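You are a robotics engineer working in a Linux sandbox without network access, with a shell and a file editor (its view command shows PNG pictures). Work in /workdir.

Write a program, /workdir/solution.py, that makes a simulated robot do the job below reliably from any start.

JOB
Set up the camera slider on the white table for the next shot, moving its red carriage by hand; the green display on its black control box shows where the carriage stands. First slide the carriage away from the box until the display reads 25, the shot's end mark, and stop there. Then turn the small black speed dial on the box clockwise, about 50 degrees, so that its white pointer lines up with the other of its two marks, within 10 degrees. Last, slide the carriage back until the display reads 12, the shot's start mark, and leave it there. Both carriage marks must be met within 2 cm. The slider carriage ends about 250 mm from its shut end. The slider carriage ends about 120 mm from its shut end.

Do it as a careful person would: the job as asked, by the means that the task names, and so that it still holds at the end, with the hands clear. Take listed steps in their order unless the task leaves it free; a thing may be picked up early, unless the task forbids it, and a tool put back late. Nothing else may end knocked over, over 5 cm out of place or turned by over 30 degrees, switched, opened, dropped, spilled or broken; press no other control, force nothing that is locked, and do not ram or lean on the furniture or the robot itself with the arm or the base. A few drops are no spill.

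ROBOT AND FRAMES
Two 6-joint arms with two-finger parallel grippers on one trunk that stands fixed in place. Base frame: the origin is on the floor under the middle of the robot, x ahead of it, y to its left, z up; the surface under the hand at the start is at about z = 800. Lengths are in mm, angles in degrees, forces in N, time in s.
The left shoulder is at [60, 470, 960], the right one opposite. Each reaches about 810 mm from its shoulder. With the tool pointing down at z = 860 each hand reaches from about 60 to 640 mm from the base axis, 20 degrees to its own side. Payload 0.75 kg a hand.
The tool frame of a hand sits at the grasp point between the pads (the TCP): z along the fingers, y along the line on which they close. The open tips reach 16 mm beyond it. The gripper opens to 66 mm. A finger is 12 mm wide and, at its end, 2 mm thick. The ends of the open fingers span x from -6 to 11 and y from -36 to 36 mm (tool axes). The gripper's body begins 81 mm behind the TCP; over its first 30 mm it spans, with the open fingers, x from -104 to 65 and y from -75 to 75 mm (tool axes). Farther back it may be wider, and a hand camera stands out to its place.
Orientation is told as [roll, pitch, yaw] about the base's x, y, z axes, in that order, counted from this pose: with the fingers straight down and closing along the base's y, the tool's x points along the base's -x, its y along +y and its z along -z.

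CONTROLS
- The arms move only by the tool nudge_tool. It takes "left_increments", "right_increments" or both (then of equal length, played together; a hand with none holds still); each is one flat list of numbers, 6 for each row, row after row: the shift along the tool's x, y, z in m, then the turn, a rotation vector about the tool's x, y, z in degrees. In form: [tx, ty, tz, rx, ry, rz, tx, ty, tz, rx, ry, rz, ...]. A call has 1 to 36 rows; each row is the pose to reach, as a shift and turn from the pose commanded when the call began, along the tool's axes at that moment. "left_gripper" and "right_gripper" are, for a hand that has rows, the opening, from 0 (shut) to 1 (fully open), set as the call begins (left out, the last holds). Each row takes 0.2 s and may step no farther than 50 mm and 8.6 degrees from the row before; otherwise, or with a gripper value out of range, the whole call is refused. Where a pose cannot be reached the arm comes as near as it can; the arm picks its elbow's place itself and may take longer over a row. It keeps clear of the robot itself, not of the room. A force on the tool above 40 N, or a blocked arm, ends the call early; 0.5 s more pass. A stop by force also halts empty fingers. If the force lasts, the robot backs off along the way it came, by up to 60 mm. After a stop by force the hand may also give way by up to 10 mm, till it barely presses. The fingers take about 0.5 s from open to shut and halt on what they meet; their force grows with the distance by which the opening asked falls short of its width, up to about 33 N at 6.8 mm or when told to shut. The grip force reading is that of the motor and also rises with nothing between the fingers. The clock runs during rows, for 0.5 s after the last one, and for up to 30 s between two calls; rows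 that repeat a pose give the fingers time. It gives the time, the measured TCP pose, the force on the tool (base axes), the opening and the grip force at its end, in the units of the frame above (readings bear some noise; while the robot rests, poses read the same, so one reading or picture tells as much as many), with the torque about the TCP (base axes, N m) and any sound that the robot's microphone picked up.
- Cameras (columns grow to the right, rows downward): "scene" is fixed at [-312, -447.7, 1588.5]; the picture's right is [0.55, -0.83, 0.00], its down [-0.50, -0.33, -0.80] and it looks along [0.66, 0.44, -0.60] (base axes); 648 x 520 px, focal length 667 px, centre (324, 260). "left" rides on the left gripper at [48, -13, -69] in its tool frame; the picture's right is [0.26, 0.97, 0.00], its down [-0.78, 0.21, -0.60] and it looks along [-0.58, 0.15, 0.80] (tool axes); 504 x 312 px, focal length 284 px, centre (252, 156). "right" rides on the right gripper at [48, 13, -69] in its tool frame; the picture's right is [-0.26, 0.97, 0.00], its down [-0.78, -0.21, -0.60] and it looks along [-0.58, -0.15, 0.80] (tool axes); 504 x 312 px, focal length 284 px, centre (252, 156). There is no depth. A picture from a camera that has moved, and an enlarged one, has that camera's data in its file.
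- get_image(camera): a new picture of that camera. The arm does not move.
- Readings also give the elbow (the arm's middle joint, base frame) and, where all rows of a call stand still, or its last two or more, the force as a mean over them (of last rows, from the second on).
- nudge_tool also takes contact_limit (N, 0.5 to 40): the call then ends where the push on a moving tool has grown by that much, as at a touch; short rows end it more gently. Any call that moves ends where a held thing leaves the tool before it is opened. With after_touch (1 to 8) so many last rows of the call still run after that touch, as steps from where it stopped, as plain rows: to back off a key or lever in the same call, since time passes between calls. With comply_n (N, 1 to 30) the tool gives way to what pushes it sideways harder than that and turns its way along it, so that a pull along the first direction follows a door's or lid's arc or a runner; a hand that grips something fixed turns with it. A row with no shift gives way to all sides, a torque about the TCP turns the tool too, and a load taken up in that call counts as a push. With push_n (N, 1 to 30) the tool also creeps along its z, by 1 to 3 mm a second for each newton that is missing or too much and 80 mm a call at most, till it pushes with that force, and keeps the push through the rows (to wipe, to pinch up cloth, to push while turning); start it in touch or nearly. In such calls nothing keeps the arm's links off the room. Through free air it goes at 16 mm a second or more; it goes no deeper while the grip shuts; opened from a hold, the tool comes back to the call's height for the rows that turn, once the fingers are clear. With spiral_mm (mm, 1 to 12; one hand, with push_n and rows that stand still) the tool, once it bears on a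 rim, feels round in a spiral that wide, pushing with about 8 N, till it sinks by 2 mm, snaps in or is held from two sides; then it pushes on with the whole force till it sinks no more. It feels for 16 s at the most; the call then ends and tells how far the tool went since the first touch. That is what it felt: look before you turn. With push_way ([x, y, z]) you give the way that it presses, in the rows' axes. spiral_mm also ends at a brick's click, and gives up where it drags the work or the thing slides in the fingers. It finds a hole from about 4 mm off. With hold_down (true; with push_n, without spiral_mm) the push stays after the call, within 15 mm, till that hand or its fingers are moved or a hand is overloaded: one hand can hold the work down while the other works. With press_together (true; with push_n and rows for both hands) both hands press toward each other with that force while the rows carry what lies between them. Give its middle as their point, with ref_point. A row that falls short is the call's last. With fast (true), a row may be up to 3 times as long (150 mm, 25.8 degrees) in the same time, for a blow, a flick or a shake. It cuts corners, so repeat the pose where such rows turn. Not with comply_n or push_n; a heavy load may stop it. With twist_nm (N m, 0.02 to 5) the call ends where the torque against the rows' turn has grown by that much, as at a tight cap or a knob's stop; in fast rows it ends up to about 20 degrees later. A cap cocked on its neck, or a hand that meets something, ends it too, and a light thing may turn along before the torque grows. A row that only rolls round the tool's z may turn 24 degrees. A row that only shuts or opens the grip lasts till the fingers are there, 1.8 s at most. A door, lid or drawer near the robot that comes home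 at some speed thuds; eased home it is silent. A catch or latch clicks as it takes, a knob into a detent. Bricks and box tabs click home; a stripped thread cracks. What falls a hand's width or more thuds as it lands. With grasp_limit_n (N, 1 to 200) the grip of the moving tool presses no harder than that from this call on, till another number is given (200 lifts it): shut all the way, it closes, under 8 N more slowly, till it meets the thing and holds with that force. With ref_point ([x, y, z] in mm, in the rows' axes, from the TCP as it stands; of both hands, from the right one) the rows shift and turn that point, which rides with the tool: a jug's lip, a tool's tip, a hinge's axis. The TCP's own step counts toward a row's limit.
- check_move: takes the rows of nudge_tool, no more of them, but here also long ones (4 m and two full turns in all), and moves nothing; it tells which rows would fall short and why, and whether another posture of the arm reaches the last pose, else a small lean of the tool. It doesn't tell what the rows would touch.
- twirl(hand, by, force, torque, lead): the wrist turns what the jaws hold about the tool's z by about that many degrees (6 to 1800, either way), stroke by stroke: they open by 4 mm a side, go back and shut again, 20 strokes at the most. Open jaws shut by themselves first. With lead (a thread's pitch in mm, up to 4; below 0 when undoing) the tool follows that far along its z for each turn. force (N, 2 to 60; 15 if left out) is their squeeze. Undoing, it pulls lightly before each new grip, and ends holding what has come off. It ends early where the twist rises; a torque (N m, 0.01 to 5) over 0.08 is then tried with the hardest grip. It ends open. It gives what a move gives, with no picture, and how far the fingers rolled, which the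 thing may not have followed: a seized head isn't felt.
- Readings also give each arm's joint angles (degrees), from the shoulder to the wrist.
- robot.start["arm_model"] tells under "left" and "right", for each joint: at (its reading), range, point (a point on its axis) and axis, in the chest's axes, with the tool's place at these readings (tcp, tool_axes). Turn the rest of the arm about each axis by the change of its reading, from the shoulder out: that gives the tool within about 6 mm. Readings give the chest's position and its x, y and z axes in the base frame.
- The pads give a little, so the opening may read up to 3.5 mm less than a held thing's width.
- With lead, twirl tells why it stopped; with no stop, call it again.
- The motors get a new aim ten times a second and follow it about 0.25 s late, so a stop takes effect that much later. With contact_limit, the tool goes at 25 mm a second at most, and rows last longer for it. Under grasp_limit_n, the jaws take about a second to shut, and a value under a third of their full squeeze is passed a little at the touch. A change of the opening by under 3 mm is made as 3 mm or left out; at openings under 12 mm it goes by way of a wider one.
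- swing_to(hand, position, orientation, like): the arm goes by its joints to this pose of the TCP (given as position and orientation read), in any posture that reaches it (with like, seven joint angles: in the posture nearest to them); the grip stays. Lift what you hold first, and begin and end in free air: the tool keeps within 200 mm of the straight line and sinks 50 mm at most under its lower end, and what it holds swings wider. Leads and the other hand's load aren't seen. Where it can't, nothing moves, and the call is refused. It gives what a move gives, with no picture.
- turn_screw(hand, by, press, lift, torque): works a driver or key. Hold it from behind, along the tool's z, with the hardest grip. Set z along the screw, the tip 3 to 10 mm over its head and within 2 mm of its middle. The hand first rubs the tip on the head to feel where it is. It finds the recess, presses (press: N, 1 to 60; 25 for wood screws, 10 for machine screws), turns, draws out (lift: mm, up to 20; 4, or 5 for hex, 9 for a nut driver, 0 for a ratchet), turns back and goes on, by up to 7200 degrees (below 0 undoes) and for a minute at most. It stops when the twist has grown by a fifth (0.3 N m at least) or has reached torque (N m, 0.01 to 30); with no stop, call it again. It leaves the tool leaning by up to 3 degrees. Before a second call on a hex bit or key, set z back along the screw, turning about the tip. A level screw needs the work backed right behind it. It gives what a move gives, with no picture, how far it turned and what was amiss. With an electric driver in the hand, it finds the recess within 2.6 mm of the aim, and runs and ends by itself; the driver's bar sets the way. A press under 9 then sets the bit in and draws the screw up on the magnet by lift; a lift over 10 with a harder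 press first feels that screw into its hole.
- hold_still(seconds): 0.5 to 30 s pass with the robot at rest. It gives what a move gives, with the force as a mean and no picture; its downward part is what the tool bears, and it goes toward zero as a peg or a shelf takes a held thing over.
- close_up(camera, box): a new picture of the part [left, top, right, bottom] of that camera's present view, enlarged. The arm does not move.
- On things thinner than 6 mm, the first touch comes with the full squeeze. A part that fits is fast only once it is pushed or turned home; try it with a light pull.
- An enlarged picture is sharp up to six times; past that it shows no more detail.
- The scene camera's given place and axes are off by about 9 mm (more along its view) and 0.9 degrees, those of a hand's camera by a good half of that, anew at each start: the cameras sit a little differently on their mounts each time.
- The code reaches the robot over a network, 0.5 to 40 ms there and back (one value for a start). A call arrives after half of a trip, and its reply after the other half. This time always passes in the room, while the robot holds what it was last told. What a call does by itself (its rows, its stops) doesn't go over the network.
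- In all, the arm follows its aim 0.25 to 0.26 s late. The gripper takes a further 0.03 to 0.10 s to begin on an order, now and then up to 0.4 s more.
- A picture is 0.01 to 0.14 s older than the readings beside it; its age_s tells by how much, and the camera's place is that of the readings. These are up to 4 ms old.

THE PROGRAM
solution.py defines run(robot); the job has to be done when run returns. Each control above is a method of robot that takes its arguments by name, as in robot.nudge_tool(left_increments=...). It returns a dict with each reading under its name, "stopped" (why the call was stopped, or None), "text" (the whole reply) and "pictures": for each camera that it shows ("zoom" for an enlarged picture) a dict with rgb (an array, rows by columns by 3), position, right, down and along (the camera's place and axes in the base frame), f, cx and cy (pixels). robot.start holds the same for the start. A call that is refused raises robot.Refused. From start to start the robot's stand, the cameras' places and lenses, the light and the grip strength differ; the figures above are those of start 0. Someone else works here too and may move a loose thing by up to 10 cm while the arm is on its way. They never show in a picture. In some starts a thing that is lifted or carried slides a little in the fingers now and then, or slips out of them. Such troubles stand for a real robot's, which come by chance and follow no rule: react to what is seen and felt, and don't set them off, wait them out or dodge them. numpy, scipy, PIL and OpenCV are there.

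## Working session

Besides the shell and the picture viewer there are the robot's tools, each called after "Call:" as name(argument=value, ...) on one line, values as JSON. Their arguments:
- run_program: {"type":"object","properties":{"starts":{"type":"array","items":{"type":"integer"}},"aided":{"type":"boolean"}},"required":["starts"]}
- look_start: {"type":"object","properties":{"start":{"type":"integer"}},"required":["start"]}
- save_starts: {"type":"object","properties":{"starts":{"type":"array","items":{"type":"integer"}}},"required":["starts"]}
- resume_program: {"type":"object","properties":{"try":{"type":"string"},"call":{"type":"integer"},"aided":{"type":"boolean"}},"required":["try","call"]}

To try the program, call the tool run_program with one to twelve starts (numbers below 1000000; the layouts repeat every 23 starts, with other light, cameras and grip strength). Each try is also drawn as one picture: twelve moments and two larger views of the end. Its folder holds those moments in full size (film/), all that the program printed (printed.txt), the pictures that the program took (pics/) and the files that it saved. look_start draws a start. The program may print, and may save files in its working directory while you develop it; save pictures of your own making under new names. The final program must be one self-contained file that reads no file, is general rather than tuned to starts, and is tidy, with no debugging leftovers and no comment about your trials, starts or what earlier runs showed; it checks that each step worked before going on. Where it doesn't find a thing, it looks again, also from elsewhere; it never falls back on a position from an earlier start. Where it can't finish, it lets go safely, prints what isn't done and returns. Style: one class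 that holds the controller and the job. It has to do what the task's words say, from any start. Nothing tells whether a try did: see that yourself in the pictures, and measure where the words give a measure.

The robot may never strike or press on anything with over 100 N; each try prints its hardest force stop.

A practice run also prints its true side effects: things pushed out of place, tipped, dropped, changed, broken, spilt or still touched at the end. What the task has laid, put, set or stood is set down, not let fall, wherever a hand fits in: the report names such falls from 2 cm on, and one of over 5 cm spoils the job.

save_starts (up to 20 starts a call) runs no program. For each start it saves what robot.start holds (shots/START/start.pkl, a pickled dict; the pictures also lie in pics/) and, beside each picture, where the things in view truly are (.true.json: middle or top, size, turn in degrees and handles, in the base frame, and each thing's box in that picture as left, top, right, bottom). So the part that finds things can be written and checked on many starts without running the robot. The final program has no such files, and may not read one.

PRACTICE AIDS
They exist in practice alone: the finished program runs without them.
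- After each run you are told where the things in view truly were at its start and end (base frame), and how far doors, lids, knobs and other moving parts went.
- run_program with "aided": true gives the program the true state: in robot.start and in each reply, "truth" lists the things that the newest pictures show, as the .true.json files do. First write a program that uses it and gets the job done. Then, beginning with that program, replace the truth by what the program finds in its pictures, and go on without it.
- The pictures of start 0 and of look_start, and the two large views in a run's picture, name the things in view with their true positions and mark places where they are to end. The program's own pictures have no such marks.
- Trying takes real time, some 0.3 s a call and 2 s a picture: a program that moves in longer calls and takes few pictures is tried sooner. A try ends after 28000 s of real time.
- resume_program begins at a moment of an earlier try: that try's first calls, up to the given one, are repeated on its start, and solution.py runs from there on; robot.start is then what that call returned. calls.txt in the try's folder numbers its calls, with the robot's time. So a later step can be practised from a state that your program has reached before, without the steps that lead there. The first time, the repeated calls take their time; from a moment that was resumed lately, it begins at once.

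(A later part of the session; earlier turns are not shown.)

Call:
run_program(starts=[100,101,102,103,104,105,106,107,108,109,110,111])

```text
start 100: the program ran to its end; ended at 116 s after 100 calls; force stops 0; side effects: none; picture: runs/019_start100/film.png
truly, at the start (base frame, mm): slider carriage middle [329.0, -110.0, 870.0], slid to 40.0 (shut 0.0, open 600.0); camera slider speed dial middle [355.0, 45.0, 871.0], turned to 0.0 degrees (shut 0.0, open 50.0); camera slider stop key middle [280.0, 45.0, 867.0], slid to -0.0 (shut 0.0, open 3.0); camera slider far end key middle [280.0, 105.0, 867.0], slid to -0.0 (shut 0.0, open 3.0); camera slider start end key middle [280.0, 160.0, 867.0], slid to -0.0 (shut 0.0, open 3.0); product turntable speed dial middle [465.0, -635.0, 861.0], turned to 0.0 degrees (shut 0.0, open 100.0)
truly, at the end (base frame, mm): slider carriage middle [329.0, -189.0, 870.0], slid to 118.9 (shut 0.0, open 600.0); camera slider speed dial middle [355.0, 45.0, 871.0], turned to 50.0 degrees (shut 0.0, open 50.0); camera slider start end key middle [280.0, 160.0, 867.0], slid to -0.0 (shut 0.0, open 3.0); camera slider far end key middle [280.0, 105.0, 867.0], slid to -0.0 (shut 0.0, open 3.0); camera slider stop key middle [280.0, 45.0, 867.0], slid to -0.0 (shut 0.0, open 3.0)
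truly, parts that move: slider carriage slides from 0 (shut) to 600 (open) mm: 40 at the start, 40 to 250.5 on the way, 118.9 at the end; camera slider speed dial turns from 0 (shut) to 50 (open) degrees: 0 at the start, 0 to 50 on the way, 50 at the end; camera slider stop key slides from 0 (shut) to 3 (open) mm: -0 at the start, -0 to -0 on the way, -0 at the end; camera slider far end key slides from 0 (shut) to 3 (open) mm: -0 at the start, -0 to -0 on the way, -0 at the end; camera slider start end key slides from 0 (shut) to 3 (open) mm: -0 at the start, -0 to -0 on the way, -0 at the end; product turntable speed dial turns from 0 (shut) to 100 (open) degrees: 0 at the start, 0 to 0 on the way, 0 at the end
Done: the dial is at its other mark and the display reads 12.

start 101: the program ran to its end; ended at 106 s after 99 calls; force stops 0; side effects: none; picture: runs/019_start101/film.png
truly, at the start (base frame, mm): slider carriage middle [329.0, -160.0, 870.0], slid to 40.0 (shut 0.0, open 600.0); camera slider speed dial middle [355.0, -5.0, 871.0], turned to 0.0 degrees (shut 0.0, open 50.0); camera slider stop key middle [280.0, -5.0, 867.0], slid to -0.0 (shut 0.0, open 3.0)
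truly, at the end (base frame, mm): slider carriage middle [329.0, -243.0, 870.0], slid to 122.7 (shut 0.0, open 600.0); camera slider speed dial middle [355.0, -5.0, 871.0], turned to 50.0 degrees (shut 0.0, open 50.0); camera slider start end key middle [280.0, 110.0, 867.0], slid to -0.0 (shut 0.0, open 3.0); camera slider far end key middle [280.0, 55.0, 867.0], slid to -0.0 (shut 0.0, open 3.0); camera slider stop key middle [280.0, -5.0, 867.0], slid to -0.0 (shut 0.0, open 3.0)
truly, parts that move: slider carriage slides from 0 (shut) to 600 (open) mm: 40 at the start, 40 to 252.4 on the way, 122.7 at the end; camera slider speed dial turns from 0 (shut) to 50 (open) degrees: 0 at the start, 0 to 50 on the way, 50 at the end; camera slider stop key slides from 0 (shut) to 3 (open) mm: -0 at the start, -0 to -0 on the way, -0 at the end; camera slider far end key slides from 0 (shut) to 3 (open) mm: -0 at the start, -0 to -0 on the way, -0 at the end; product turntable speed dial turns from 0 (shut) to 100 (open) degrees: 0 at the start, 0 to 0 on the way, 0 at the end; camera slider start end key slides from 0 (shut) to 3 (open) mm: -0 at the start, -0 to -0 on the way, -0 at the end
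Done: the dial is at its other mark and the display reads 12.

start 102: the program ran to its end; ended at 146 s after 124 calls; force stops 0; side effects: none; picture: runs/019_start102/film.png
truly, at the start (base frame, mm): slider carriage middle [329.0, -60.0, 870.0], slid to 40.0 (shut 0.0, open 600.0); camera slider speed dial middle [355.0, 95.0, 871.0], turned to 0.0 degrees (shut 0.0, open 50.0); camera slider stop key middle [280.0, 95.0, 867.0], slid to -0.0 (shut 0.0, open 3.0); camera slider far end key middle [280.0, 155.0, 867.0], slid to -0.0 (shut 0.0, open 3.0); camera slider start end key middle [280.0, 210.0, 867.0], slid to -0.0 (shut 0.0, open 3.0)
truly, at the end (base frame, mm): slider carriage middle [329.0, -141.0, 870.0], slid to 120.8 (shut 0.0, open 600.0); camera slider speed dial middle [355.0, 95.0, 871.0], turned to 50.0 degrees (shut 0.0, open 50.0); camera slider start end key middle [280.0, 210.0, 867.0], slid to -0.0 (shut 0.0, open 3.0); camera slider far end key middle [280.0, 155.0, 867.0], slid to -0.0 (shut 0.0, open 3.0); camera slider stop key middle [280.0, 95.0, 867.0], slid to -0.0 (shut 0.0, open 3.0)
truly, parts that move: slider carriage slides from 0 (shut) to 600 (open) mm: 40 at the start, 40 to 250.9 on the way, 120.8 at the end; camera slider speed dial turns from 0 (shut) to 50 (open) degrees: 0 at the start, 0 to 50 on the way, 50 at the end; camera slider stop key slides from 0 (shut) to 3 (open) mm: -0 at the start, -0 to -0 on the way, -0 at the end; camera slider far end key slides from 0 (shut) to 3 (open) mm: -0 at the start, -0 to -0 on the way, -0 at the end; camera slider start end key slides from 0 (shut) to 3 (open) mm: -0 at the start, -0 to -0 on the way, -0 at the end
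Done: the dial is at its other mark and the display reads 12.

start 103: the program ran to its end; ended at 123 s after 107 calls; force stops 0; side effects: none; picture: runs/019_start103/film.png
truly, at the start (base frame, mm): slider carriage middle [329.0, -110.0, 870.0], slid to 40.0 (shut 0.0, open 600.0); camera slider speed dial middle [355.0, 45.0, 871.0], turned to 0.0 degrees (shut 0.0, open 50.0); camera slider stop key middle [280.0, 45.0, 867.0], slid to -0.0 (shut 0.0, open 3.0); camera slider far end key middle [280.0, 105.0, 867.0], slid to -0.0 (shut 0.0, open 3.0); camera slider start end key middle [280.0, 160.0, 867.0], slid to -0.0 (shut 0.0, open 3.0); product turntable speed dial middle [465.0, -635.0, 861.0], turned to 0.0 degrees (shut 0.0, open 100.0)
truly, at the end (base frame, mm): slider carriage middle [329.0, -192.0, 870.0], slid to 121.9 (shut 0.0, open 600.0); camera slider speed dial middle [355.0, 45.0, 871.0], turned to 50.0 degrees (shut 0.0, open 50.0); camera slider start end key middle [280.0, 160.0, 867.0], slid to -0.0 (shut 0.0, open 3.0); camera slider far end key middle [280.0, 105.0, 867.0], slid to -0.0 (shut 0.0, open 3.0); camera slider stop key middle [280.0, 45.0, 867.0], slid to -0.0 (shut 0.0, open 3.0); product turntable speed dial middle [465.0, -635.0, 861.0], turned to 0.0 degrees (shut 0.0, open 100.0)
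truly, parts that move: slider carriage slides from 0 (shut) to 600 (open) mm: 40 at the start, 40 to 250.8 on the way, 121.9 at the end; camera slider speed dial turns from 0 (shut) to 50 (open) degrees: 0 at the start, 0 to 50 on the way, 50 at the end; camera slider stop key slides from 0 (shut) to 3 (open) mm: -0 at the start, -0 to -0 on the way, -0 at the end; camera slider far end key slides from 0 (shut) to 3 (open) mm: -0 at the start, -0 to -0 on the way, -0 at the end; camera slider start end key slides from 0 (shut) to 3 (open) mm: -0 at the start, -0 to -0 on the way, -0 at the end; product turntable speed dial turns from 0 (shut) to 100 (open) degrees: 0 at the start, 0 to 0 on the way, 0 at the end
Done: the dial is at its other mark and the display reads 12.

start 104: the program ran to its end; ended at 108 s after 101 calls; force stops 0; side effects: none; picture: runs/019_start104/film.png
truly, at the start (base frame, mm): slider carriage middle [329.0, -160.0, 870.0], slid to 40.0 (shut 0.0, open 600.0); camera slider speed dial middle [355.0, -5.0, 871.0], turned to 0.0 degrees (shut 0.0, open 50.0); product turntable speed dial middle [465.0, -685.0, 861.0], turned to 0.0 degrees (shut 0.0, open 100.0); camera slider start end key middle [280.0, 110.0, 867.0], slid to -0.0 (shut 0.0, open 3.0)
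truly, at the end (base frame, mm): slider carriage middle [329.0, -239.0, 870.0], slid to 119.4 (shut 0.0, open 600.0); camera slider speed dial middle [355.0, -5.0, 871.0], turned to 50.0 degrees (shut 0.0, open 50.0); camera slider start end key middle [280.0, 110.0, 867.0], slid to -0.0 (shut 0.0, open 3.0); camera slider far end key middle [280.0, 55.0, 867.0], slid to -0.0 (shut 0.0, open 3.0); camera slider stop key middle [280.0, -5.0, 867.0], slid to -0.0 (shut 0.0, open 3.0)
truly, parts that move: slider carriage slides from 0 (shut) to 600 (open) mm: 40 at the start, 40 to 248.9 on the way, 119.4 at the end; camera slider speed dial turns from 0 (shut) to 50 (open) degrees: 0 at the start, 0 to 50 on the way, 50 at the end; product turntable speed dial turns from 0 (shut) to 100 (open) degrees: 0 at the start, 0 to 0 on the way, 0 at the end; camera slider start end key slides from 0 (shut) to 3 (open) mm: -0 at the start, -0 to -0 on the way, -0 at the end; camera slider stop key slides from 0 (shut) to 3 (open) mm: -0 at the start, -0 to -0 on the way, -0 at the end; camera slider far end key slides from 0 (shut) to 3 (open) mm: -0 at the start, -0 to -0 on the way, -0 at the end
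Done: the dial is at its other mark and the display reads 12.

start 105: the program ran to its end; ended at 146 s after 124 calls; force stops 0; side effects: none; picture: runs/019_start105/film.png
truly, at the start (base frame, mm): slider carriage middle [329.0, -60.0, 870.0], slid to 40.0 (shut 0.0, open 600.0); camera slider speed dial middle [355.0, 95.0, 871.0], turned to 0.0 degrees (shut 0.0, open 50.0); camera slider stop key middle [280.0, 95.0, 867.0], slid to -0.0 (shut 0.0, open 3.0); camera slider far end key middle [280.0, 155.0, 867.0], slid to -0.0 (shut 0.0, open 3.0); camera slider start end key middle [280.0, 210.0, 867.0], slid to -0.0 (shut 0.0, open 3.0)
truly, at the end (base frame, mm): slider carriage middle [329.0, -141.0, 870.0], slid to 121.3 (shut 0.0, open 600.0); camera slider speed dial middle [355.0, 95.0, 871.0], turned to 50.0 degrees (shut 0.0, open 50.0); camera slider start end key middle [280.0, 210.0, 867.0], slid to -0.0 (shut 0.0, open 3.0); camera slider far end key middle [280.0, 155.0, 867.0], slid to -0.0 (shut 0.0, open 3.0); camera slider stop key middle [280.0, 95.0, 867.0], slid to -0.0 (shut 0.0, open 3.0); product turntable speed dial middle [465.0, -585.0, 861.0], turned to 0.0 degrees (shut 0.0, open 100.0)
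truly, parts that move: slider carriage slides from 0 (shut) to 600 (open) mm: 40 at the start, 40 to 252.4 on the way, 121.3 at the end; camera slider speed dial turns from 0 (shut) to 50 (open) degrees: 0 at the start, 0 to 50 on the way, 50 at the end; camera slider stop key slides from 0 (shut) to 3 (open) mm: -0 at the start, -0 to -0 on the way, -0 at the end; camera slider far end key slides from 0 (shut) to 3 (open) mm: -0 at the start, -0 to -0 on the way, -0 at the end; camera slider start end key slides from 0 (shut) to 3 (open) mm: -0 at the start, -0 to -0 on the way, -0 at the end; product turntable speed dial turns from 0 (shut) to 100 (open) degrees: 0 at the start, 0 to 0 on the way, 0 at the end
Done: the dial is at its other mark and the display reads 12.

start 106: the program ran to its end; ended at 113 s after 102 calls; force stops 0; side effects: none; picture: runs/019_start106/film.png
truly, at the start (base frame, mm): slider carriage middle [329.0, -110.0, 870.0], slid to 40.0 (shut 0.0, open 600.0); camera slider speed dial middle [355.0, 45.0, 871.0], turned to 0.0 degrees (shut 0.0, open 50.0); camera slider stop key middle [280.0, 45.0, 867.0], slid to -0.0 (shut 0.0, open 3.0); camera slider far end key middle [280.0, 105.0, 867.0], slid to -0.0 (shut 0.0, open 3.0); camera slider start end key middle [280.0, 160.0, 867.0], slid to -0.0 (shut 0.0, open 3.0)
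truly, at the end (base frame, mm): slider carriage middle [329.0, -192.0, 870.0], slid to 121.9 (shut 0.0, open 600.0); camera slider speed dial middle [355.0, 45.0, 871.0], turned to 50.0 degrees (shut 0.0, open 50.0); camera slider start end key middle [280.0, 160.0, 867.0], slid to -0.0 (shut 0.0, open 3.0); camera slider far end key middle [280.0, 105.0, 867.0], slid to -0.0 (shut 0.0, open 3.0); camera slider stop key middle [280.0, 45.0, 867.0], slid to -0.0 (shut 0.0, open 3.0)
truly, parts that move: slider carriage slides from 0 (shut) to 600 (open) mm: 40 at the start, 40 to 248.1 on the way, 121.9 at the end; camera slider speed dial turns from 0 (shut) to 50 (open) degrees: 0 at the start, 0 to 50 on the way, 50 at the end; camera slider stop key slides from 0 (shut) to 3 (open) mm: -0 at the start, -0 to -0 on the way, -0 at the end; camera slider far end key slides from 0 (shut) to 3 (open) mm: -0 at the start, -0 to -0 on the way, -0 at the end; camera slider start end key slides from 0 (shut) to 3 (open) mm: -0 at the start, -0 to -0 on the way, -0 at the end
Done: the dial is at its other mark and the display reads 12.

start 107: the program ran to its end; ended at 149 s after 125 calls; force stops 0; side effects: none; picture: runs/019_start107/film.png
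truly, at the start (base frame, mm): slider carriage middle [329.0, -60.0, 870.0], slid to 40.0 (shut 0.0, open 600.0); camera slider speed dial middle [355.0, 95.0, 871.0], turned to 0.0 degrees (shut 0.0, open 50.0); camera slider stop key middle [280.0, 95.0, 867.0], slid to -0.0 (shut 0.0, open 3.0); camera slider far end key middle [280.0, 155.0, 867.0], slid to -0.0 (shut 0.0, open 3.0); camera slider start end key middle [280.0, 210.0, 867.0], slid to -0.0 (shut 0.0, open 3.0)
truly, at the end (base frame, mm): slider carriage middle [329.0, -139.0, 870.0], slid to 119.0 (shut 0.0, open 600.0); camera slider speed dial middle [355.0, 95.0, 871.0], turned to 50.0 degrees (shut 0.0, open 50.0); camera slider start end key middle [280.0, 210.0, 867.0], slid to -0.0 (shut 0.0, open 3.0); camera slider far end key middle [280.0, 155.0, 867.0], slid to -0.0 (shut 0.0, open 3.0); camera slider stop key middle [280.0, 95.0, 867.0], slid to -0.0 (shut 0.0, open 3.0)
truly, parts that move: slider carriage slides from 0 (shut) to 600 (open) mm: 40 at the start, 40 to 251.8 on the way, 119 at the end; camera slider speed dial turns from 0 (shut) to 50 (open) degrees: 0 at the start, 0 to 50 on the way, 50 at the end; camera slider stop key slides from 0 (shut) to 3 (open) mm: -0 at the start, -0 to -0 on the way, -0 at the end; camera slider far end key slides from 0 (shut) to 3 (open) mm: -0 at the start, -0 to -0 on the way, -0 at the end; camera slider start end key slides from 0 (shut) to 3 (open) mm: -0 at the start, -0 to -0 on the way, -0 at the end; product turntable speed dial turns from 0 (shut) to 100 (open) degrees: 0 at the start, 0 to 0 on the way, 0 at the end
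Done: the dial is at its other mark and the display reads 12.

start 108: the program ran to its end; ended at 115 s after 101 calls; force stops 0; side effects: none; picture: runs/019_start108/film.png
truly, at the start (base frame, mm): slider carriage middle [329.0, -110.0, 870.0], slid to 40.0 (shut 0.0, open 600.0); camera slider speed dial middle [355.0, 45.0, 871.0], turned to 0.0 degrees (shut 0.0, open 50.0); camera slider start end key middle [280.0, 160.0, 867.0], slid to -0.0 (shut 0.0, open 3.0); camera slider stop key middle [280.0, 45.0, 867.0], slid to -0.0 (shut 0.0, open 3.0)
truly, at the end (base frame, mm): slider carriage middle [329.0, -190.0, 870.0], slid to 120.5 (shut 0.0, open 600.0); camera slider speed dial middle [355.0, 45.0, 871.0], turned to 50.0 degrees (shut 0.0, open 50.0); camera slider start end key middle [280.0, 160.0, 867.0], slid to -0.0 (shut 0.0, open 3.0); camera slider far end key middle [280.0, 105.0, 867.0], slid to -0.0 (shut 0.0, open 3.0); camera slider stop key middle [280.0, 45.0, 867.0], slid to -0.0 (shut 0.0, open 3.0)
truly, parts that move: slider carriage slides from 0 (shut) to 600 (open) mm: 40 at the start, 40 to 250.6 on the way, 120.5 at the end; camera slider speed dial turns from 0 (shut) to 50 (open) degrees: 0 at the start, 0 to 50 on the way, 50 at the end; camera slider start end key slides from 0 (shut) to 3 (open) mm: -0 at the start, -0 to -0 on the way, -0 at the end; camera slider stop key slides from 0 (shut) to 3 (open) mm: -0 at the start, -0 to -0 on the way, -0 at the end; camera slider far end key slides from 0 (shut) to 3 (open) mm: -0 at the start, -0 to -0 on the way, -0 at the end
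Done: the dial is at its other mark and the display reads 12.

start 109: the program ran to its end; ended at 144 s after 122 calls; force stops 0; side effects: none; picture: runs/019_start109/film.png
truly, at the start (base frame, mm): slider carriage middle [329.0, -60.0, 870.0], slid to 40.0 (shut 0.0, open 600.0); camera slider speed dial middle [355.0, 95.0, 871.0], turned to 0.0 degrees (shut 0.0, open 50.0); camera slider stop key middle [280.0, 95.0, 867.0], slid to -0.0 (shut 0.0, open 3.0); camera slider far end key middle [280.0, 155.0, 867.0], slid to -0.0 (shut 0.0, open 3.0); camera slider start end key middle [280.0, 210.0, 867.0], slid to -0.0 (shut 0.0, open 3.0)
truly, at the end (base frame, mm): slider carriage middle [329.0, -143.0, 870.0], slid to 122.5 (shut 0.0, open 600.0); camera slider speed dial middle [355.0, 95.0, 871.0], turned to 50.0 degrees (shut 0.0, open 50.0); camera slider start end key middle [280.0, 210.0, 867.0], slid to -0.0 (shut 0.0, open 3.0); camera slider far end key middle [280.0, 155.0, 867.0], slid to -0.0 (shut 0.0, open 3.0); camera slider stop key middle [280.0, 95.0, 867.0], slid to -0.0 (shut 0.0, open 3.0)
truly, parts that move: slider carriage slides from 0 (shut) to 600 (open) mm: 40 at the start, 40 to 252.5 on the way, 122.5 at the end; camera slider speed dial turns from 0 (shut) to 50 (open) degrees: 0 at the start, 0 to 50 on the way, 50 at the end; camera slider stop key slides from 0 (shut) to 3 (open) mm: -0 at the start, -0 to -0 on the way, -0 at the end; camera slider far end key slides from 0 (shut) to 3 (open) mm: -0 at the start, -0 to -0 on the way, -0 at the end; camera slider start end key slides from 0 (shut) to 3 (open) mm: -0 at the start, -0 to -0 on the way, -0 at the end; product turntable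 speed dial turns from 0 (shut) to 100 (open) degrees: 0 at the start, 0 to 0 on the way, 0 at the end
Done: the dial is at its other mark and the display reads 12.

start 110: the program ran to its end; ended at 117 s after 100 calls; force stops 0; side effects: none; picture: runs/019_start110/film.png
truly, at the start (base frame, mm): slider carriage middle [329.0, -110.0, 870.0], slid to 40.0 (shut 0.0, open 600.0); camera slider speed dial middle [355.0, 45.0, 871.0], turned to 0.0 degrees (shut 0.0, open 50.0); camera slider stop key middle [280.0, 45.0, 867.0], slid to -0.0 (shut 0.0, open 3.0); camera slider start end key middle [280.0, 160.0, 867.0], slid to -0.0 (shut 0.0, open 3.0); camera slider far end key middle [280.0, 105.0, 867.0], slid to -0.0 (shut 0.0, open 3.0)
truly, at the end (base frame, mm): slider carriage middle [329.0, -191.0, 870.0], slid to 120.7 (shut 0.0, open 600.0); camera slider speed dial middle [355.0, 45.0, 871.0], turned to 50.0 degrees (shut 0.0, open 50.0); camera slider start end key middle [280.0, 160.0, 867.0], slid to -0.0 (shut 0.0, open 3.0); camera slider far end key middle [280.0, 105.0, 867.0], slid to -0.0 (shut 0.0, open 3.0); camera slider stop key middle [280.0, 45.0, 867.0], slid to -0.0 (shut 0.0, open 3.0)
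truly, parts that move: slider carriage slides from 0 (shut) to 600 (open) mm: 40 at the start, 40 to 249.7 on the way, 120.7 at the end; camera slider speed dial turns from 0 (shut) to 50 (open) degrees: 0 at the start, 0 to 50 on the way, 50 at the end; camera slider stop key slides from 0 (shut) to 3 (open) mm: -0 at the start, -0 to -0 on the way, -0 at the end; camera slider start end key slides from 0 (shut) to 3 (open) mm: -0 at the start, -0 to -0 on the way, -0 at the end; camera slider far end key slides from 0 (shut) to 3 (open) mm: -0 at the start, -0 to -0 on the way, -0 at the end; product turntable speed dial turns from 0 (shut) to 100 (open) degrees: 0 at the start, 0 to 0 on the way, 0 at the end
Done: the dial is at its other mark and the display reads 12.

start 111: the program ran to its end; ended at 118 s after 103 calls; force stops 0; side effects: none; picture: runs/019_start111/film.png
truly, at the start (base frame, mm): slider carriage middle [329.0, -110.0, 870.0], slid to 40.0 (shut 0.0, open 600.0); camera slider speed dial middle [355.0, 45.0, 871.0], turned to 0.0 degrees (shut 0.0, open 50.0); camera slider stop key middle [280.0, 45.0, 867.0], slid to -0.0 (shut 0.0, open 3.0); camera slider far end key middle [280.0, 105.0, 867.0], slid to -0.0 (shut 0.0, open 3.0); camera slider start end key middle [280.0, 160.0, 867.0], slid to -0.0 (shut 0.0, open 3.0); product turntable speed dial middle [465.0, -635.0, 861.0], turned to 0.0 degrees (shut 0.0, open 100.0)
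truly, at the end (base frame, mm): slider carriage middle [329.0, -192.0, 870.0], slid to 121.6 (shut 0.0, open 600.0); camera slider speed dial middle [355.0, 45.0, 871.0], turned to 50.0 degrees (shut 0.0, open 50.0); camera slider start end key middle [280.0, 160.0, 867.0], slid to -0.0 (shut 0.0, open 3.0); camera slider far end key middle [280.0, 105.0, 867.0], slid to -0.0 (shut 0.0, open 3.0); camera slider stop key middle [280.0, 45.0, 867.0], slid to -0.0 (shut 0.0, open 3.0); product turntable speed dial middle [465.0, -635.0, 861.0], turned to 0.0 degrees (shut 0.0, open 100.0)
truly, parts that move: slider carriage slides from 0 (shut) to 600 (open) mm: 40 at the start, 40 to 249.7 on the way, 121.6 at the end; camera slider speed dial turns from 0 (shut) to 50 (open) degrees: 0 at the start, 0 to 50 on the way, 50 at the end; camera slider stop key slides from 0 (shut) to 3 (open) mm: -0 at the start, -0 to -0 on the way, -0 at the end; camera slider far end key slides from 0 (shut) to 3 (open) mm: -0 at the start, -0 to -0 on the way, -0 at the end; camera slider start end key slides from 0 (shut) to 3 (open) mm: -0 at the start, -0 to -0 on the way, -0 at the end; product turntable speed dial turns from 0 (shut) to 100 (open) degrees: 0 at the start, 0 to 0 on the way, 0 at the end
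Done: the dial is at its other mark and the display reads 12.
```

View /workdir/runs/019_start101/film.png

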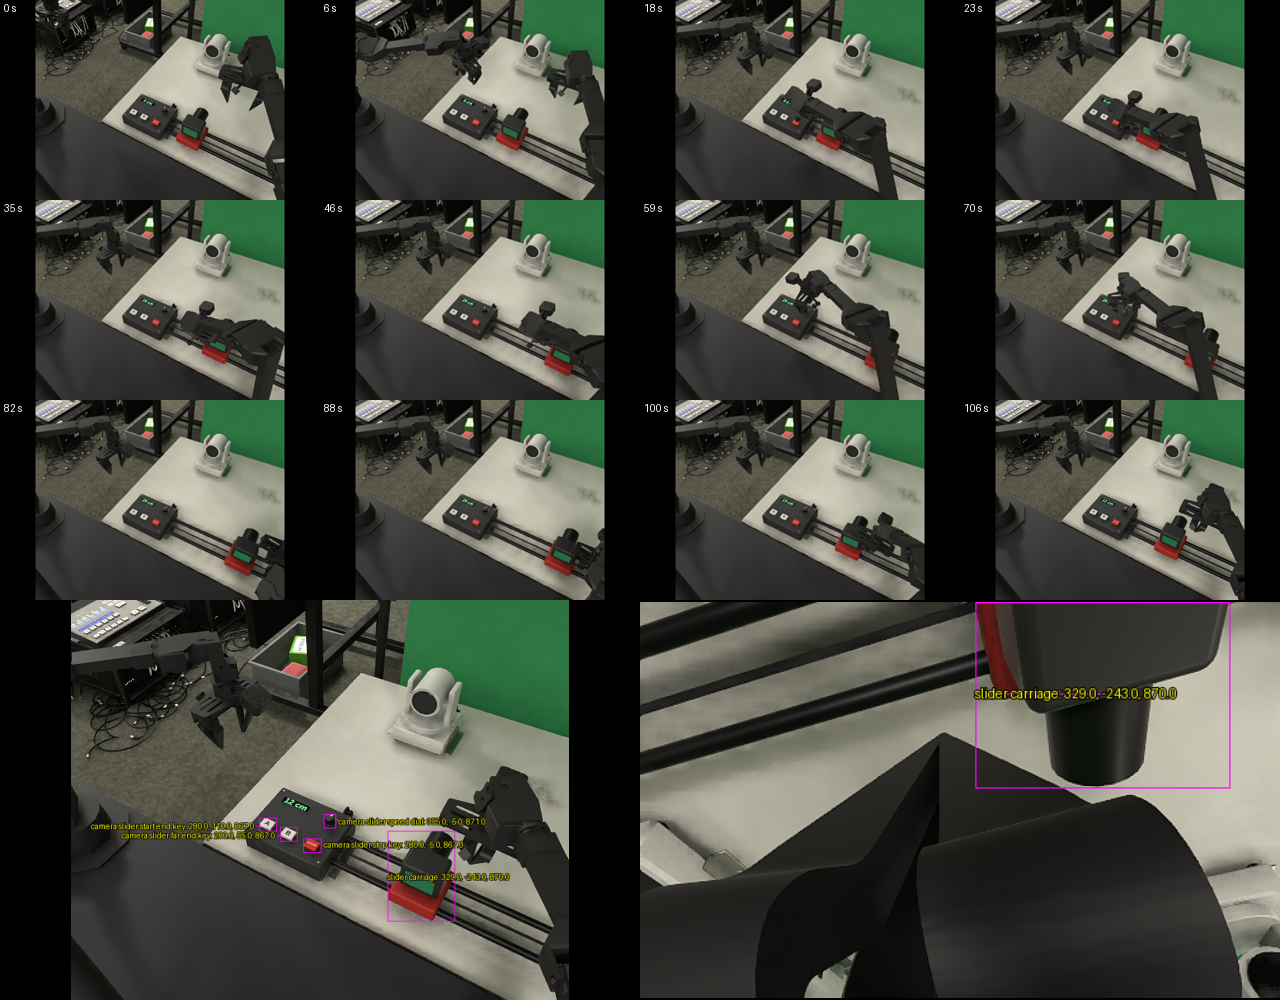

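Call:
run_program(starts=[2001,3517,4242,7789,12345,23456,54321,87654,135790,246802,500001,999983])

```text
start 2001: the program ran to its end; ended at 110 s after 96 calls; force stops 0; side effects: none; picture: runs/020_start2001/film.png
truly, at the start (base frame, mm): slider carriage middle [329.0, -160.0, 870.0], slid to 40.0 (shut 0.0, open 600.0); camera slider speed dial middle [355.0, -5.0, 871.0], turned to 0.0 degrees (shut 0.0, open 50.0); product turntable speed dial middle [465.0, -685.0, 861.0], turned to 0.0 degrees (shut 0.0, open 100.0)
truly, at the end (base frame, mm): slider carriage middle [329.0, -242.0, 870.0], slid to 121.8 (shut 0.0, open 600.0); camera slider speed dial middle [355.0, -5.0, 871.0], turned to 50.0 degrees (shut 0.0, open 50.0); camera slider start end key middle [280.0, 110.0, 867.0], slid to -0.0 (shut 0.0, open 3.0); camera slider far end key middle [280.0, 55.0, 867.0], slid to -0.0 (shut 0.0, open 3.0); camera slider stop key middle [280.0, -5.0, 867.0], slid to -0.0 (shut 0.0, open 3.0)
truly, parts that move: slider carriage slides from 0 (shut) to 600 (open) mm: 40 at the start, 40 to 250 on the way, 121.8 at the end; camera slider speed dial turns from 0 (shut) to 50 (open) degrees: 0 at the start, 0 to 50 on the way, 50 at the end; product turntable speed dial turns from 0 (shut) to 100 (open) degrees: 0 at the start, 0 to 0 on the way, 0 at the end; camera slider stop key slides from 0 (shut) to 3 (open) mm: -0 at the start, -0 to -0 on the way, -0 at the end; camera slider far end key slides from 0 (shut) to 3 (open) mm: -0 at the start, -0 to -0 on the way, -0 at the end; camera slider start end key slides from 0 (shut) to 3 (open) mm: -0 at the start, -0 to -0 on the way, -0 at the end
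Done: the dial is at its other mark and the display reads 12.

start 3517: the program ran to its end; ended at 112 s after 99 calls; force stops 0; side effects: none; picture: runs/020_start3517/film.png
truly, at the start (base frame, mm): slider carriage middle [329.0, -110.0, 870.0], slid to 40.0 (shut 0.0, open 600.0); camera slider speed dial middle [355.0, 45.0, 871.0], turned to 0.0 degrees (shut 0.0, open 50.0); camera slider stop key middle [280.0, 45.0, 867.0], slid to -0.0 (shut 0.0, open 3.0); camera slider far end key middle [280.0, 105.0, 867.0], slid to -0.0 (shut 0.0, open 3.0); camera slider start end key middle [280.0, 160.0, 867.0], slid to -0.0 (shut 0.0, open 3.0)
truly, at the end (base frame, mm): slider carriage middle [329.0, -192.0, 870.0], slid to 122.3 (shut 0.0, open 600.0); camera slider speed dial middle [355.0, 45.0, 871.0], turned to 50.0 degrees (shut 0.0, open 50.0); camera slider start end key middle [280.0, 160.0, 867.0], slid to -0.0 (shut 0.0, open 3.0); camera slider far end key middle [280.0, 105.0, 867.0], slid to -0.0 (shut 0.0, open 3.0); camera slider stop key middle [280.0, 45.0, 867.0], slid to -0.0 (shut 0.0, open 3.0)
truly, parts that move: slider carriage slides from 0 (shut) to 600 (open) mm: 40 at the start, 40 to 249.3 on the way, 122.3 at the end; camera slider speed dial turns from 0 (shut) to 50 (open) degrees: 0 at the start, 0 to 50 on the way, 50 at the end; camera slider stop key slides from 0 (shut) to 3 (open) mm: -0 at the start, -0 to -0 on the way, -0 at the end; camera slider far end key slides from 0 (shut) to 3 (open) mm: -0 at the start, -0 to -0 on the way, -0 at the end; camera slider start end key slides from 0 (shut) to 3 (open) mm: -0 at the start, -0 to -0 on the way, -0 at the end; product turntable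 speed dial turns from 0 (shut) to 100 (open) degrees: 0 at the start, 0 to 0 on the way, 0 at the end
Done: the dial is at its other mark and the display reads 12.

start 4242: the program ran to its end; ended at 144 s after 123 calls; force stops 0; side effects: none; picture: runs/020_start4242/film.png
truly, at the start (base frame, mm): slider carriage middle [329.0, -60.0, 870.0], slid to 40.0 (shut 0.0, open 600.0); camera slider speed dial middle [355.0, 95.0, 871.0], turned to 0.0 degrees (shut 0.0, open 50.0); camera slider stop key middle [280.0, 95.0, 867.0], slid to -0.0 (shut 0.0, open 3.0); camera slider far end key middle [280.0, 155.0, 867.0], slid to -0.0 (shut 0.0, open 3.0); camera slider start end key middle [280.0, 210.0, 867.0], slid to -0.0 (shut 0.0, open 3.0)
truly, at the end (base frame, mm): slider carriage middle [329.0, -143.0, 870.0], slid to 122.9 (shut 0.0, open 600.0); camera slider speed dial middle [355.0, 95.0, 871.0], turned to 50.0 degrees (shut 0.0, open 50.0); camera slider start end key middle [280.0, 210.0, 867.0], slid to -0.0 (shut 0.0, open 3.0); camera slider far end key middle [280.0, 155.0, 867.0], slid to -0.0 (shut 0.0, open 3.0); camera slider stop key middle [280.0, 95.0, 867.0], slid to -0.0 (shut 0.0, open 3.0)
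truly, parts that move: slider carriage slides from 0 (shut) to 600 (open) mm: 40 at the start, 40 to 251 on the way, 122.9 at the end; camera slider speed dial turns from 0 (shut) to 50 (open) degrees: 0 at the start, 0 to 50 on the way, 50 at the end; camera slider stop key slides from 0 (shut) to 3 (open) mm: -0 at the start, -0 to -0 on the way, -0 at the end; camera slider far end key slides from 0 (shut) to 3 (open) mm: -0 at the start, -0 to -0 on the way, -0 at the end; camera slider start end key slides from 0 (shut) to 3 (open) mm: -0 at the start, -0 to -0 on the way, -0 at the end; product turntable speed dial turns from 0 (shut) to 100 (open) degrees: 0 at the start, 0 to 0 on the way, 0 at the end
Done: the dial is at its other mark and the display reads 12.

start 7789: the program ran to its end; ended at 147 s after 124 calls; force stops 0; side effects: none; picture: runs/020_start7789/film.png
truly, at the start (base frame, mm): slider carriage middle [329.0, -60.0, 870.0], slid to 40.0 (shut 0.0, open 600.0); camera slider speed dial middle [355.0, 95.0, 871.0], turned to 0.0 degrees (shut 0.0, open 50.0); camera slider stop key middle [280.0, 95.0, 867.0], slid to -0.0 (shut 0.0, open 3.0); camera slider far end key middle [280.0, 155.0, 867.0], slid to -0.0 (shut 0.0, open 3.0); camera slider start end key middle [280.0, 210.0, 867.0], slid to -0.0 (shut 0.0, open 3.0); product turntable speed dial middle [465.0, -585.0, 861.0], turned to 0.0 degrees (shut 0.0, open 100.0)
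truly, at the end (base frame, mm): slider carriage middle [329.0, -141.0, 870.0], slid to 121.2 (shut 0.0, open 600.0); camera slider speed dial middle [355.0, 95.0, 871.0], turned to 50.0 degrees (shut 0.0, open 50.0); camera slider start end key middle [280.0, 210.0, 867.0], slid to -0.0 (shut 0.0, open 3.0); camera slider far end key middle [280.0, 155.0, 867.0], slid to -0.0 (shut 0.0, open 3.0); camera slider stop key middle [280.0, 95.0, 867.0], slid to -0.0 (shut 0.0, open 3.0)
truly, parts that move: slider carriage slides from 0 (shut) to 600 (open) mm: 40 at the start, 40 to 251.5 on the way, 121.2 at the end; camera slider speed dial turns from 0 (shut) to 50 (open) degrees: 0 at the start, 0 to 50 on the way, 50 at the end; camera slider stop key slides from 0 (shut) to 3 (open) mm: -0 at the start, -0 to -0 on the way, -0 at the end; camera slider far end key slides from 0 (shut) to 3 (open) mm: -0 at the start, -0 to -0 on the way, -0 at the end; camera slider start end key slides from 0 (shut) to 3 (open) mm: -0 at the start, -0 to -0 on the way, -0 at the end; product turntable speed dial turns from 0 (shut) to 100 (open) degrees: 0 at the start, 0 to 0 on the way, 0 at the end
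Done: the dial is at its other mark and the display reads 12.

start 12345: the program ran to its end; ended at 143 s after 121 calls; force stops 0; side effects: none; picture: runs/020_start12345/film.png
truly, at the start (base frame, mm): slider carriage middle [329.0, -60.0, 870.0], slid to 40.0 (shut 0.0, open 600.0); camera slider speed dial middle [355.0, 95.0, 871.0], turned to 0.0 degrees (shut 0.0, open 50.0); camera slider stop key middle [280.0, 95.0, 867.0], slid to -0.0 (shut 0.0, open 3.0); camera slider far end key middle [280.0, 155.0, 867.0], slid to -0.0 (shut 0.0, open 3.0); camera slider start end key middle [280.0, 210.0, 867.0], slid to -0.0 (shut 0.0, open 3.0); product turntable speed dial middle [465.0, -585.0, 861.0], turned to 0.0 degrees (shut 0.0, open 100.0)
truly, at the end (base frame, mm): slider carriage middle [329.0, -141.0, 870.0], slid to 120.7 (shut 0.0, open 600.0); camera slider speed dial middle [355.0, 95.0, 871.0], turned to 50.0 degrees (shut 0.0, open 50.0); camera slider start end key middle [280.0, 210.0, 867.0], slid to -0.0 (shut 0.0, open 3.0); camera slider far end key middle [280.0, 155.0, 867.0], slid to -0.0 (shut 0.0, open 3.0); camera slider stop key middle [280.0, 95.0, 867.0], slid to -0.0 (shut 0.0, open 3.0)
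truly, parts that move: slider carriage slides from 0 (shut) to 600 (open) mm: 40 at the start, 40 to 249 on the way, 120.7 at the end; camera slider speed dial turns from 0 (shut) to 50 (open) degrees: 0 at the start, 0 to 50 on the way, 50 at the end; camera slider stop key slides from 0 (shut) to 3 (open) mm: -0 at the start, -0 to -0 on the way, -0 at the end; camera slider far end key slides from 0 (shut) to 3 (open) mm: -0 at the start, -0 to -0 on the way, -0 at the end; camera slider start end key slides from 0 (shut) to 3 (open) mm: -0 at the start, -0 to -0 on the way, -0 at the end; product turntable speed dial turns from 0 (shut) to 100 (open) degrees: 0 at the start, 0 to 0 on the way, 0 at the end
Done: the dial is at its other mark and the display reads 12.

start 23456: the program ran to its end; ended at 116 s after 104 calls; force stops 0; side effects: none; picture: runs/020_start23456/film.png
truly, at the start (base frame, mm): slider carriage middle [329.0, -110.0, 870.0], slid to 40.0 (shut 0.0, open 600.0); camera slider speed dial middle [355.0, 45.0, 871.0], turned to 0.0 degrees (shut 0.0, open 50.0); camera slider stop key middle [280.0, 45.0, 867.0], slid to -0.0 (shut 0.0, open 3.0); camera slider far end key middle [280.0, 105.0, 867.0], slid to -0.0 (shut 0.0, open 3.0); camera slider start end key middle [280.0, 160.0, 867.0], slid to -0.0 (shut 0.0, open 3.0)
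truly, at the end (base frame, mm): slider carriage middle [329.0, -190.0, 870.0], slid to 119.6 (shut 0.0, open 600.0); camera slider speed dial middle [355.0, 45.0, 871.0], turned to 50.0 degrees (shut 0.0, open 50.0); camera slider start end key middle [280.0, 160.0, 867.0], slid to -0.0 (shut 0.0, open 3.0); camera slider far end key middle [280.0, 105.0, 867.0], slid to -0.0 (shut 0.0, open 3.0); camera slider stop key middle [280.0, 45.0, 867.0], slid to -0.0 (shut 0.0, open 3.0)
truly, parts that move: slider carriage slides from 0 (shut) to 600 (open) mm: 40 at the start, 40 to 249.9 on the way, 119.6 at the end; camera slider speed dial turns from 0 (shut) to 50 (open) degrees: 0 at the start, 0 to 50 on the way, 50 at the end; camera slider stop key slides from 0 (shut) to 3 (open) mm: -0 at the start, -0 to -0 on the way, -0 at the end; camera slider far end key slides from 0 (shut) to 3 (open) mm: -0 at the start, -0 to -0 on the way, -0 at the end; camera slider start end key slides from 0 (shut) to 3 (open) mm: -0 at the start, -0 to -0 on the way, -0 at the end; product turntable speed dial turns from 0 (shut) to 100 (open) degrees: 0 at the start, 0 to 0 on the way, 0 at the end
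Done: the dial is at its other mark and the display reads 12.

start 54321: the program ran to its end; ended at 114 s after 99 calls; force stops 0; side effects: none; picture: runs/020_start54321/film.png
truly, at the start (base frame, mm): slider carriage middle [329.0, -110.0, 870.0], slid to 40.0 (shut 0.0, open 600.0); camera slider speed dial middle [355.0, 45.0, 871.0], turned to 0.0 degrees (shut 0.0, open 50.0); camera slider stop key middle [280.0, 45.0, 867.0], slid to -0.0 (shut 0.0, open 3.0); camera slider far end key middle [280.0, 105.0, 867.0], slid to -0.0 (shut 0.0, open 3.0); camera slider start end key middle [280.0, 160.0, 867.0], slid to -0.0 (shut 0.0, open 3.0)
truly, at the end (base frame, mm): slider carriage middle [329.0, -192.0, 870.0], slid to 122.1 (shut 0.0, open 600.0); camera slider speed dial middle [355.0, 45.0, 871.0], turned to 50.0 degrees (shut 0.0, open 50.0); camera slider start end key middle [280.0, 160.0, 867.0], slid to -0.0 (shut 0.0, open 3.0); camera slider far end key middle [280.0, 105.0, 867.0], slid to -0.0 (shut 0.0, open 3.0); camera slider stop key middle [280.0, 45.0, 867.0], slid to -0.0 (shut 0.0, open 3.0)
truly, parts that move: slider carriage slides from 0 (shut) to 600 (open) mm: 40 at the start, 40 to 251.2 on the way, 122.1 at the end; camera slider speed dial turns from 0 (shut) to 50 (open) degrees: 0 at the start, 0 to 50 on the way, 50 at the end; camera slider stop key slides from 0 (shut) to 3 (open) mm: -0 at the start, -0 to -0 on the way, -0 at the end; camera slider far end key slides from 0 (shut) to 3 (open) mm: -0 at the start, -0 to -0 on the way, -0 at the end; camera slider start end key slides from 0 (shut) to 3 (open) mm: -0 at the start, -0 to -0 on the way, -0 at the end
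Done: the dial is at its other mark and the display reads 12.

start 87654: the program ran to its end; ended at 144 s after 126 calls; force stops 0; side effects: none; picture: runs/020_start87654/film.png
truly, at the start (base frame, mm): slider carriage middle [329.0, -60.0, 870.0], slid to 40.0 (shut 0.0, open 600.0); camera slider speed dial middle [355.0, 95.0, 871.0], turned to 0.0 degrees (shut 0.0, open 50.0); camera slider stop key middle [280.0, 95.0, 867.0], slid to -0.0 (shut 0.0, open 3.0); camera slider far end key middle [280.0, 155.0, 867.0], slid to -0.0 (shut 0.0, open 3.0); camera slider start end key middle [280.0, 210.0, 867.0], slid to -0.0 (shut 0.0, open 3.0)
truly, at the end (base frame, mm): slider carriage middle [329.0, -140.0, 870.0], slid to 119.5 (shut 0.0, open 600.0); camera slider speed dial middle [355.0, 95.0, 871.0], turned to 50.0 degrees (shut 0.0, open 50.0); camera slider start end key middle [280.0, 210.0, 867.0], slid to -0.0 (shut 0.0, open 3.0); camera slider far end key middle [280.0, 155.0, 867.0], slid to -0.0 (shut 0.0, open 3.0); camera slider stop key middle [280.0, 95.0, 867.0], slid to -0.0 (shut 0.0, open 3.0)
truly, parts that move: slider carriage slides from 0 (shut) to 600 (open) mm: 40 at the start, 40 to 252.9 on the way, 119.5 at the end; camera slider speed dial turns from 0 (shut) to 50 (open) degrees: 0 at the start, 0 to 50 on the way, 50 at the end; camera slider stop key slides from 0 (shut) to 3 (open) mm: -0 at the start, -0 to -0 on the way, -0 at the end; camera slider far end key slides from 0 (shut) to 3 (open) mm: -0 at the start, -0 to -0 on the way, -0 at the end; camera slider start end key slides from 0 (shut) to 3 (open) mm: -0 at the start, -0 to -0 on the way, -0 at the end; product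 turntable speed dial turns from 0 (shut) to 100 (open) degrees: 0 at the start, 0 to 0 on the way, 0 at the end
Done: the dial is at its other mark and the display reads 12.

start 135790: the program ran to its end; ended at 118 s after 103 calls; force stops 0; side effects: none; picture: runs/020_start135790/film.png
truly, at the start (base frame, mm): slider carriage middle [329.0, -110.0, 870.0], slid to 40.0 (shut 0.0, open 600.0); camera slider speed dial middle [355.0, 45.0, 871.0], turned to 0.0 degrees (shut 0.0, open 50.0); camera slider stop key middle [280.0, 45.0, 867.0], slid to -0.0 (shut 0.0, open 3.0); camera slider start end key middle [280.0, 160.0, 867.0], slid to -0.0 (shut 0.0, open 3.0); camera slider far end key middle [280.0, 105.0, 867.0], slid to -0.0 (shut 0.0, open 3.0)
truly, at the end (base frame, mm): slider carriage middle [329.0, -191.0, 870.0], slid to 120.9 (shut 0.0, open 600.0); camera slider speed dial middle [355.0, 45.0, 871.0], turned to 50.0 degrees (shut 0.0, open 50.0); camera slider start end key middle [280.0, 160.0, 867.0], slid to -0.0 (shut 0.0, open 3.0); camera slider far end key middle [280.0, 105.0, 867.0], slid to -0.0 (shut 0.0, open 3.0); camera slider stop key middle [280.0, 45.0, 867.0], slid to -0.0 (shut 0.0, open 3.0)
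truly, parts that move: slider carriage slides from 0 (shut) to 600 (open) mm: 40 at the start, 40 to 251.5 on the way, 120.9 at the end; camera slider speed dial turns from 0 (shut) to 50 (open) degrees: 0 at the start, 0 to 50 on the way, 50 at the end; camera slider stop key slides from 0 (shut) to 3 (open) mm: -0 at the start, -0 to -0 on the way, -0 at the end; camera slider start end key slides from 0 (shut) to 3 (open) mm: -0 at the start, -0 to -0 on the way, -0 at the end; camera slider far end key slides from 0 (shut) to 3 (open) mm: -0 at the start, -0 to -0 on the way, -0 at the end; product turntable speed dial turns from 0 (shut) to 100 (open) degrees: 0 at the start, 0 to 0 on the way, 0 at the end
Done: the dial is at its other mark and the display reads 12.

start 246802: the program ran to its end; ended at 106 s after 94 calls; force stops 0; side effects: none; picture: runs/020_start246802/film.png
truly, at the start (base frame, mm): slider carriage middle [329.0, -160.0, 870.0], slid to 40.0 (shut 0.0, open 600.0); camera slider speed dial middle [355.0, -5.0, 871.0], turned to 0.0 degrees (shut 0.0, open 50.0); camera slider stop key middle [280.0, -5.0, 867.0], slid to -0.0 (shut 0.0, open 3.0)
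truly, at the end (base frame, mm): slider carriage middle [329.0, -241.0, 870.0], slid to 121.0 (shut 0.0, open 600.0); camera slider speed dial middle [355.0, -5.0, 871.0], turned to 50.0 degrees (shut 0.0, open 50.0); camera slider start end key middle [280.0, 110.0, 867.0], slid to -0.0 (shut 0.0, open 3.0); camera slider far end key middle [280.0, 55.0, 867.0], slid to -0.0 (shut 0.0, open 3.0); camera slider stop key middle [280.0, -5.0, 867.0], slid to -0.0 (shut 0.0, open 3.0)
truly, parts that move: slider carriage slides from 0 (shut) to 600 (open) mm: 40 at the start, 40 to 249.4 on the way, 121 at the end; camera slider speed dial turns from 0 (shut) to 50 (open) degrees: 0 at the start, 0 to 50 on the way, 50 at the end; camera slider stop key slides from 0 (shut) to 3 (open) mm: -0 at the start, -0 to -0 on the way, -0 at the end; camera slider far end key slides from 0 (shut) to 3 (open) mm: -0 at the start, -0 to -0 on the way, -0 at the end; product turntable speed dial turns from 0 (shut) to 100 (open) degrees: 0 at the start, 0 to 0 on the way, 0 at the end; camera slider start end key slides from 0 (shut) to 3 (open) mm: -0 at the start, -0 to -0 on the way, -0 at the end
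Done: the dial is at its other mark and the display reads 12.

start 500001: the program ran to its end; ended at 148 s after 124 calls; force stops 0; side effects: none; picture: runs/020_start500001/film.png
truly, at the start (base frame, mm): slider carriage middle [329.0, -60.0, 870.0], slid to 40.0 (shut 0.0, open 600.0); camera slider speed dial middle [355.0, 95.0, 871.0], turned to 0.0 degrees (shut 0.0, open 50.0); camera slider stop key middle [280.0, 95.0, 867.0], slid to -0.0 (shut 0.0, open 3.0); camera slider far end key middle [280.0, 155.0, 867.0], slid to -0.0 (shut 0.0, open 3.0); camera slider start end key middle [280.0, 210.0, 867.0], slid to -0.0 (shut 0.0, open 3.0)
truly, at the end (base frame, mm): slider carriage middle [329.0, -142.0, 870.0], slid to 122.4 (shut 0.0, open 600.0); camera slider speed dial middle [355.0, 95.0, 871.0], turned to 50.0 degrees (shut 0.0, open 50.0); camera slider start end key middle [280.0, 210.0, 867.0], slid to -0.0 (shut 0.0, open 3.0); camera slider far end key middle [280.0, 155.0, 867.0], slid to -0.0 (shut 0.0, open 3.0); camera slider stop key middle [280.0, 95.0, 867.0], slid to -0.0 (shut 0.0, open 3.0)
truly, parts that move: slider carriage slides from 0 (shut) to 600 (open) mm: 40 at the start, 40 to 252.7 on the way, 122.4 at the end; camera slider speed dial turns from 0 (shut) to 50 (open) degrees: 0 at the start, 0 to 50 on the way, 50 at the end; camera slider stop key slides from 0 (shut) to 3 (open) mm: -0 at the start, -0 to -0 on the way, -0 at the end; camera slider far end key slides from 0 (shut) to 3 (open) mm: -0 at the start, -0 to -0 on the way, -0 at the end; camera slider start end key slides from 0 (shut) to 3 (open) mm: -0 at the start, -0 to -0 on the way, -0 at the end; product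 turntable speed dial turns from 0 (shut) to 100 (open) degrees: 0 at the start, 0 to 0 on the way, 0 at the end
Done: the dial is at its other mark and the display reads 12.

start 999983: the program ran to its end; ended at 106 s after 94 calls; force stops 0; side effects: none; picture: runs/020_start999983/film.png
truly, at the start (base frame, mm): slider carriage middle [329.0, -160.0, 870.0], slid to 40.0 (shut 0.0, open 600.0); camera slider speed dial middle [355.0, -5.0, 871.0], turned to 0.0 degrees (shut 0.0, open 50.0); product turntable speed dial middle [465.0, -685.0, 861.0], turned to 0.0 degrees (shut 0.0, open 100.0)
truly, at the end (base frame, mm): slider carriage middle [329.0, -241.0, 870.0], slid to 121.3 (shut 0.0, open 600.0); camera slider speed dial middle [355.0, -5.0, 871.0], turned to 50.0 degrees (shut 0.0, open 50.0); camera slider start end key middle [280.0, 110.0, 867.0], slid to -0.0 (shut 0.0, open 3.0); camera slider far end key middle [280.0, 55.0, 867.0], slid to -0.0 (shut 0.0, open 3.0); camera slider stop key middle [280.0, -5.0, 867.0], slid to -0.0 (shut 0.0, open 3.0)
truly, parts that move: slider carriage slides from 0 (shut) to 600 (open) mm: 40 at the start, 40 to 252.1 on the way, 121.3 at the end; camera slider speed dial turns from 0 (shut) to 50 (open) degrees: 0 at the start, 0 to 50 on the way, 50 at the end; product turntable speed dial turns from 0 (shut) to 100 (open) degrees: 0 at the start, 0 to 0 on the way, 0 at the end; camera slider stop key slides from 0 (shut) to 3 (open) mm: -0 at the start, -0 to -0 on the way, -0 at the end; camera slider far end key slides from 0 (shut) to 3 (open) mm: -0 at the start, -0 to -0 on the way, -0 at the end; camera slider start end key slides from 0 (shut) to 3 (open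) mm: -0 at the start, -0 to -0 on the way, -0 at the end
Done: the dial is at its other mark and the display reads 12.
```

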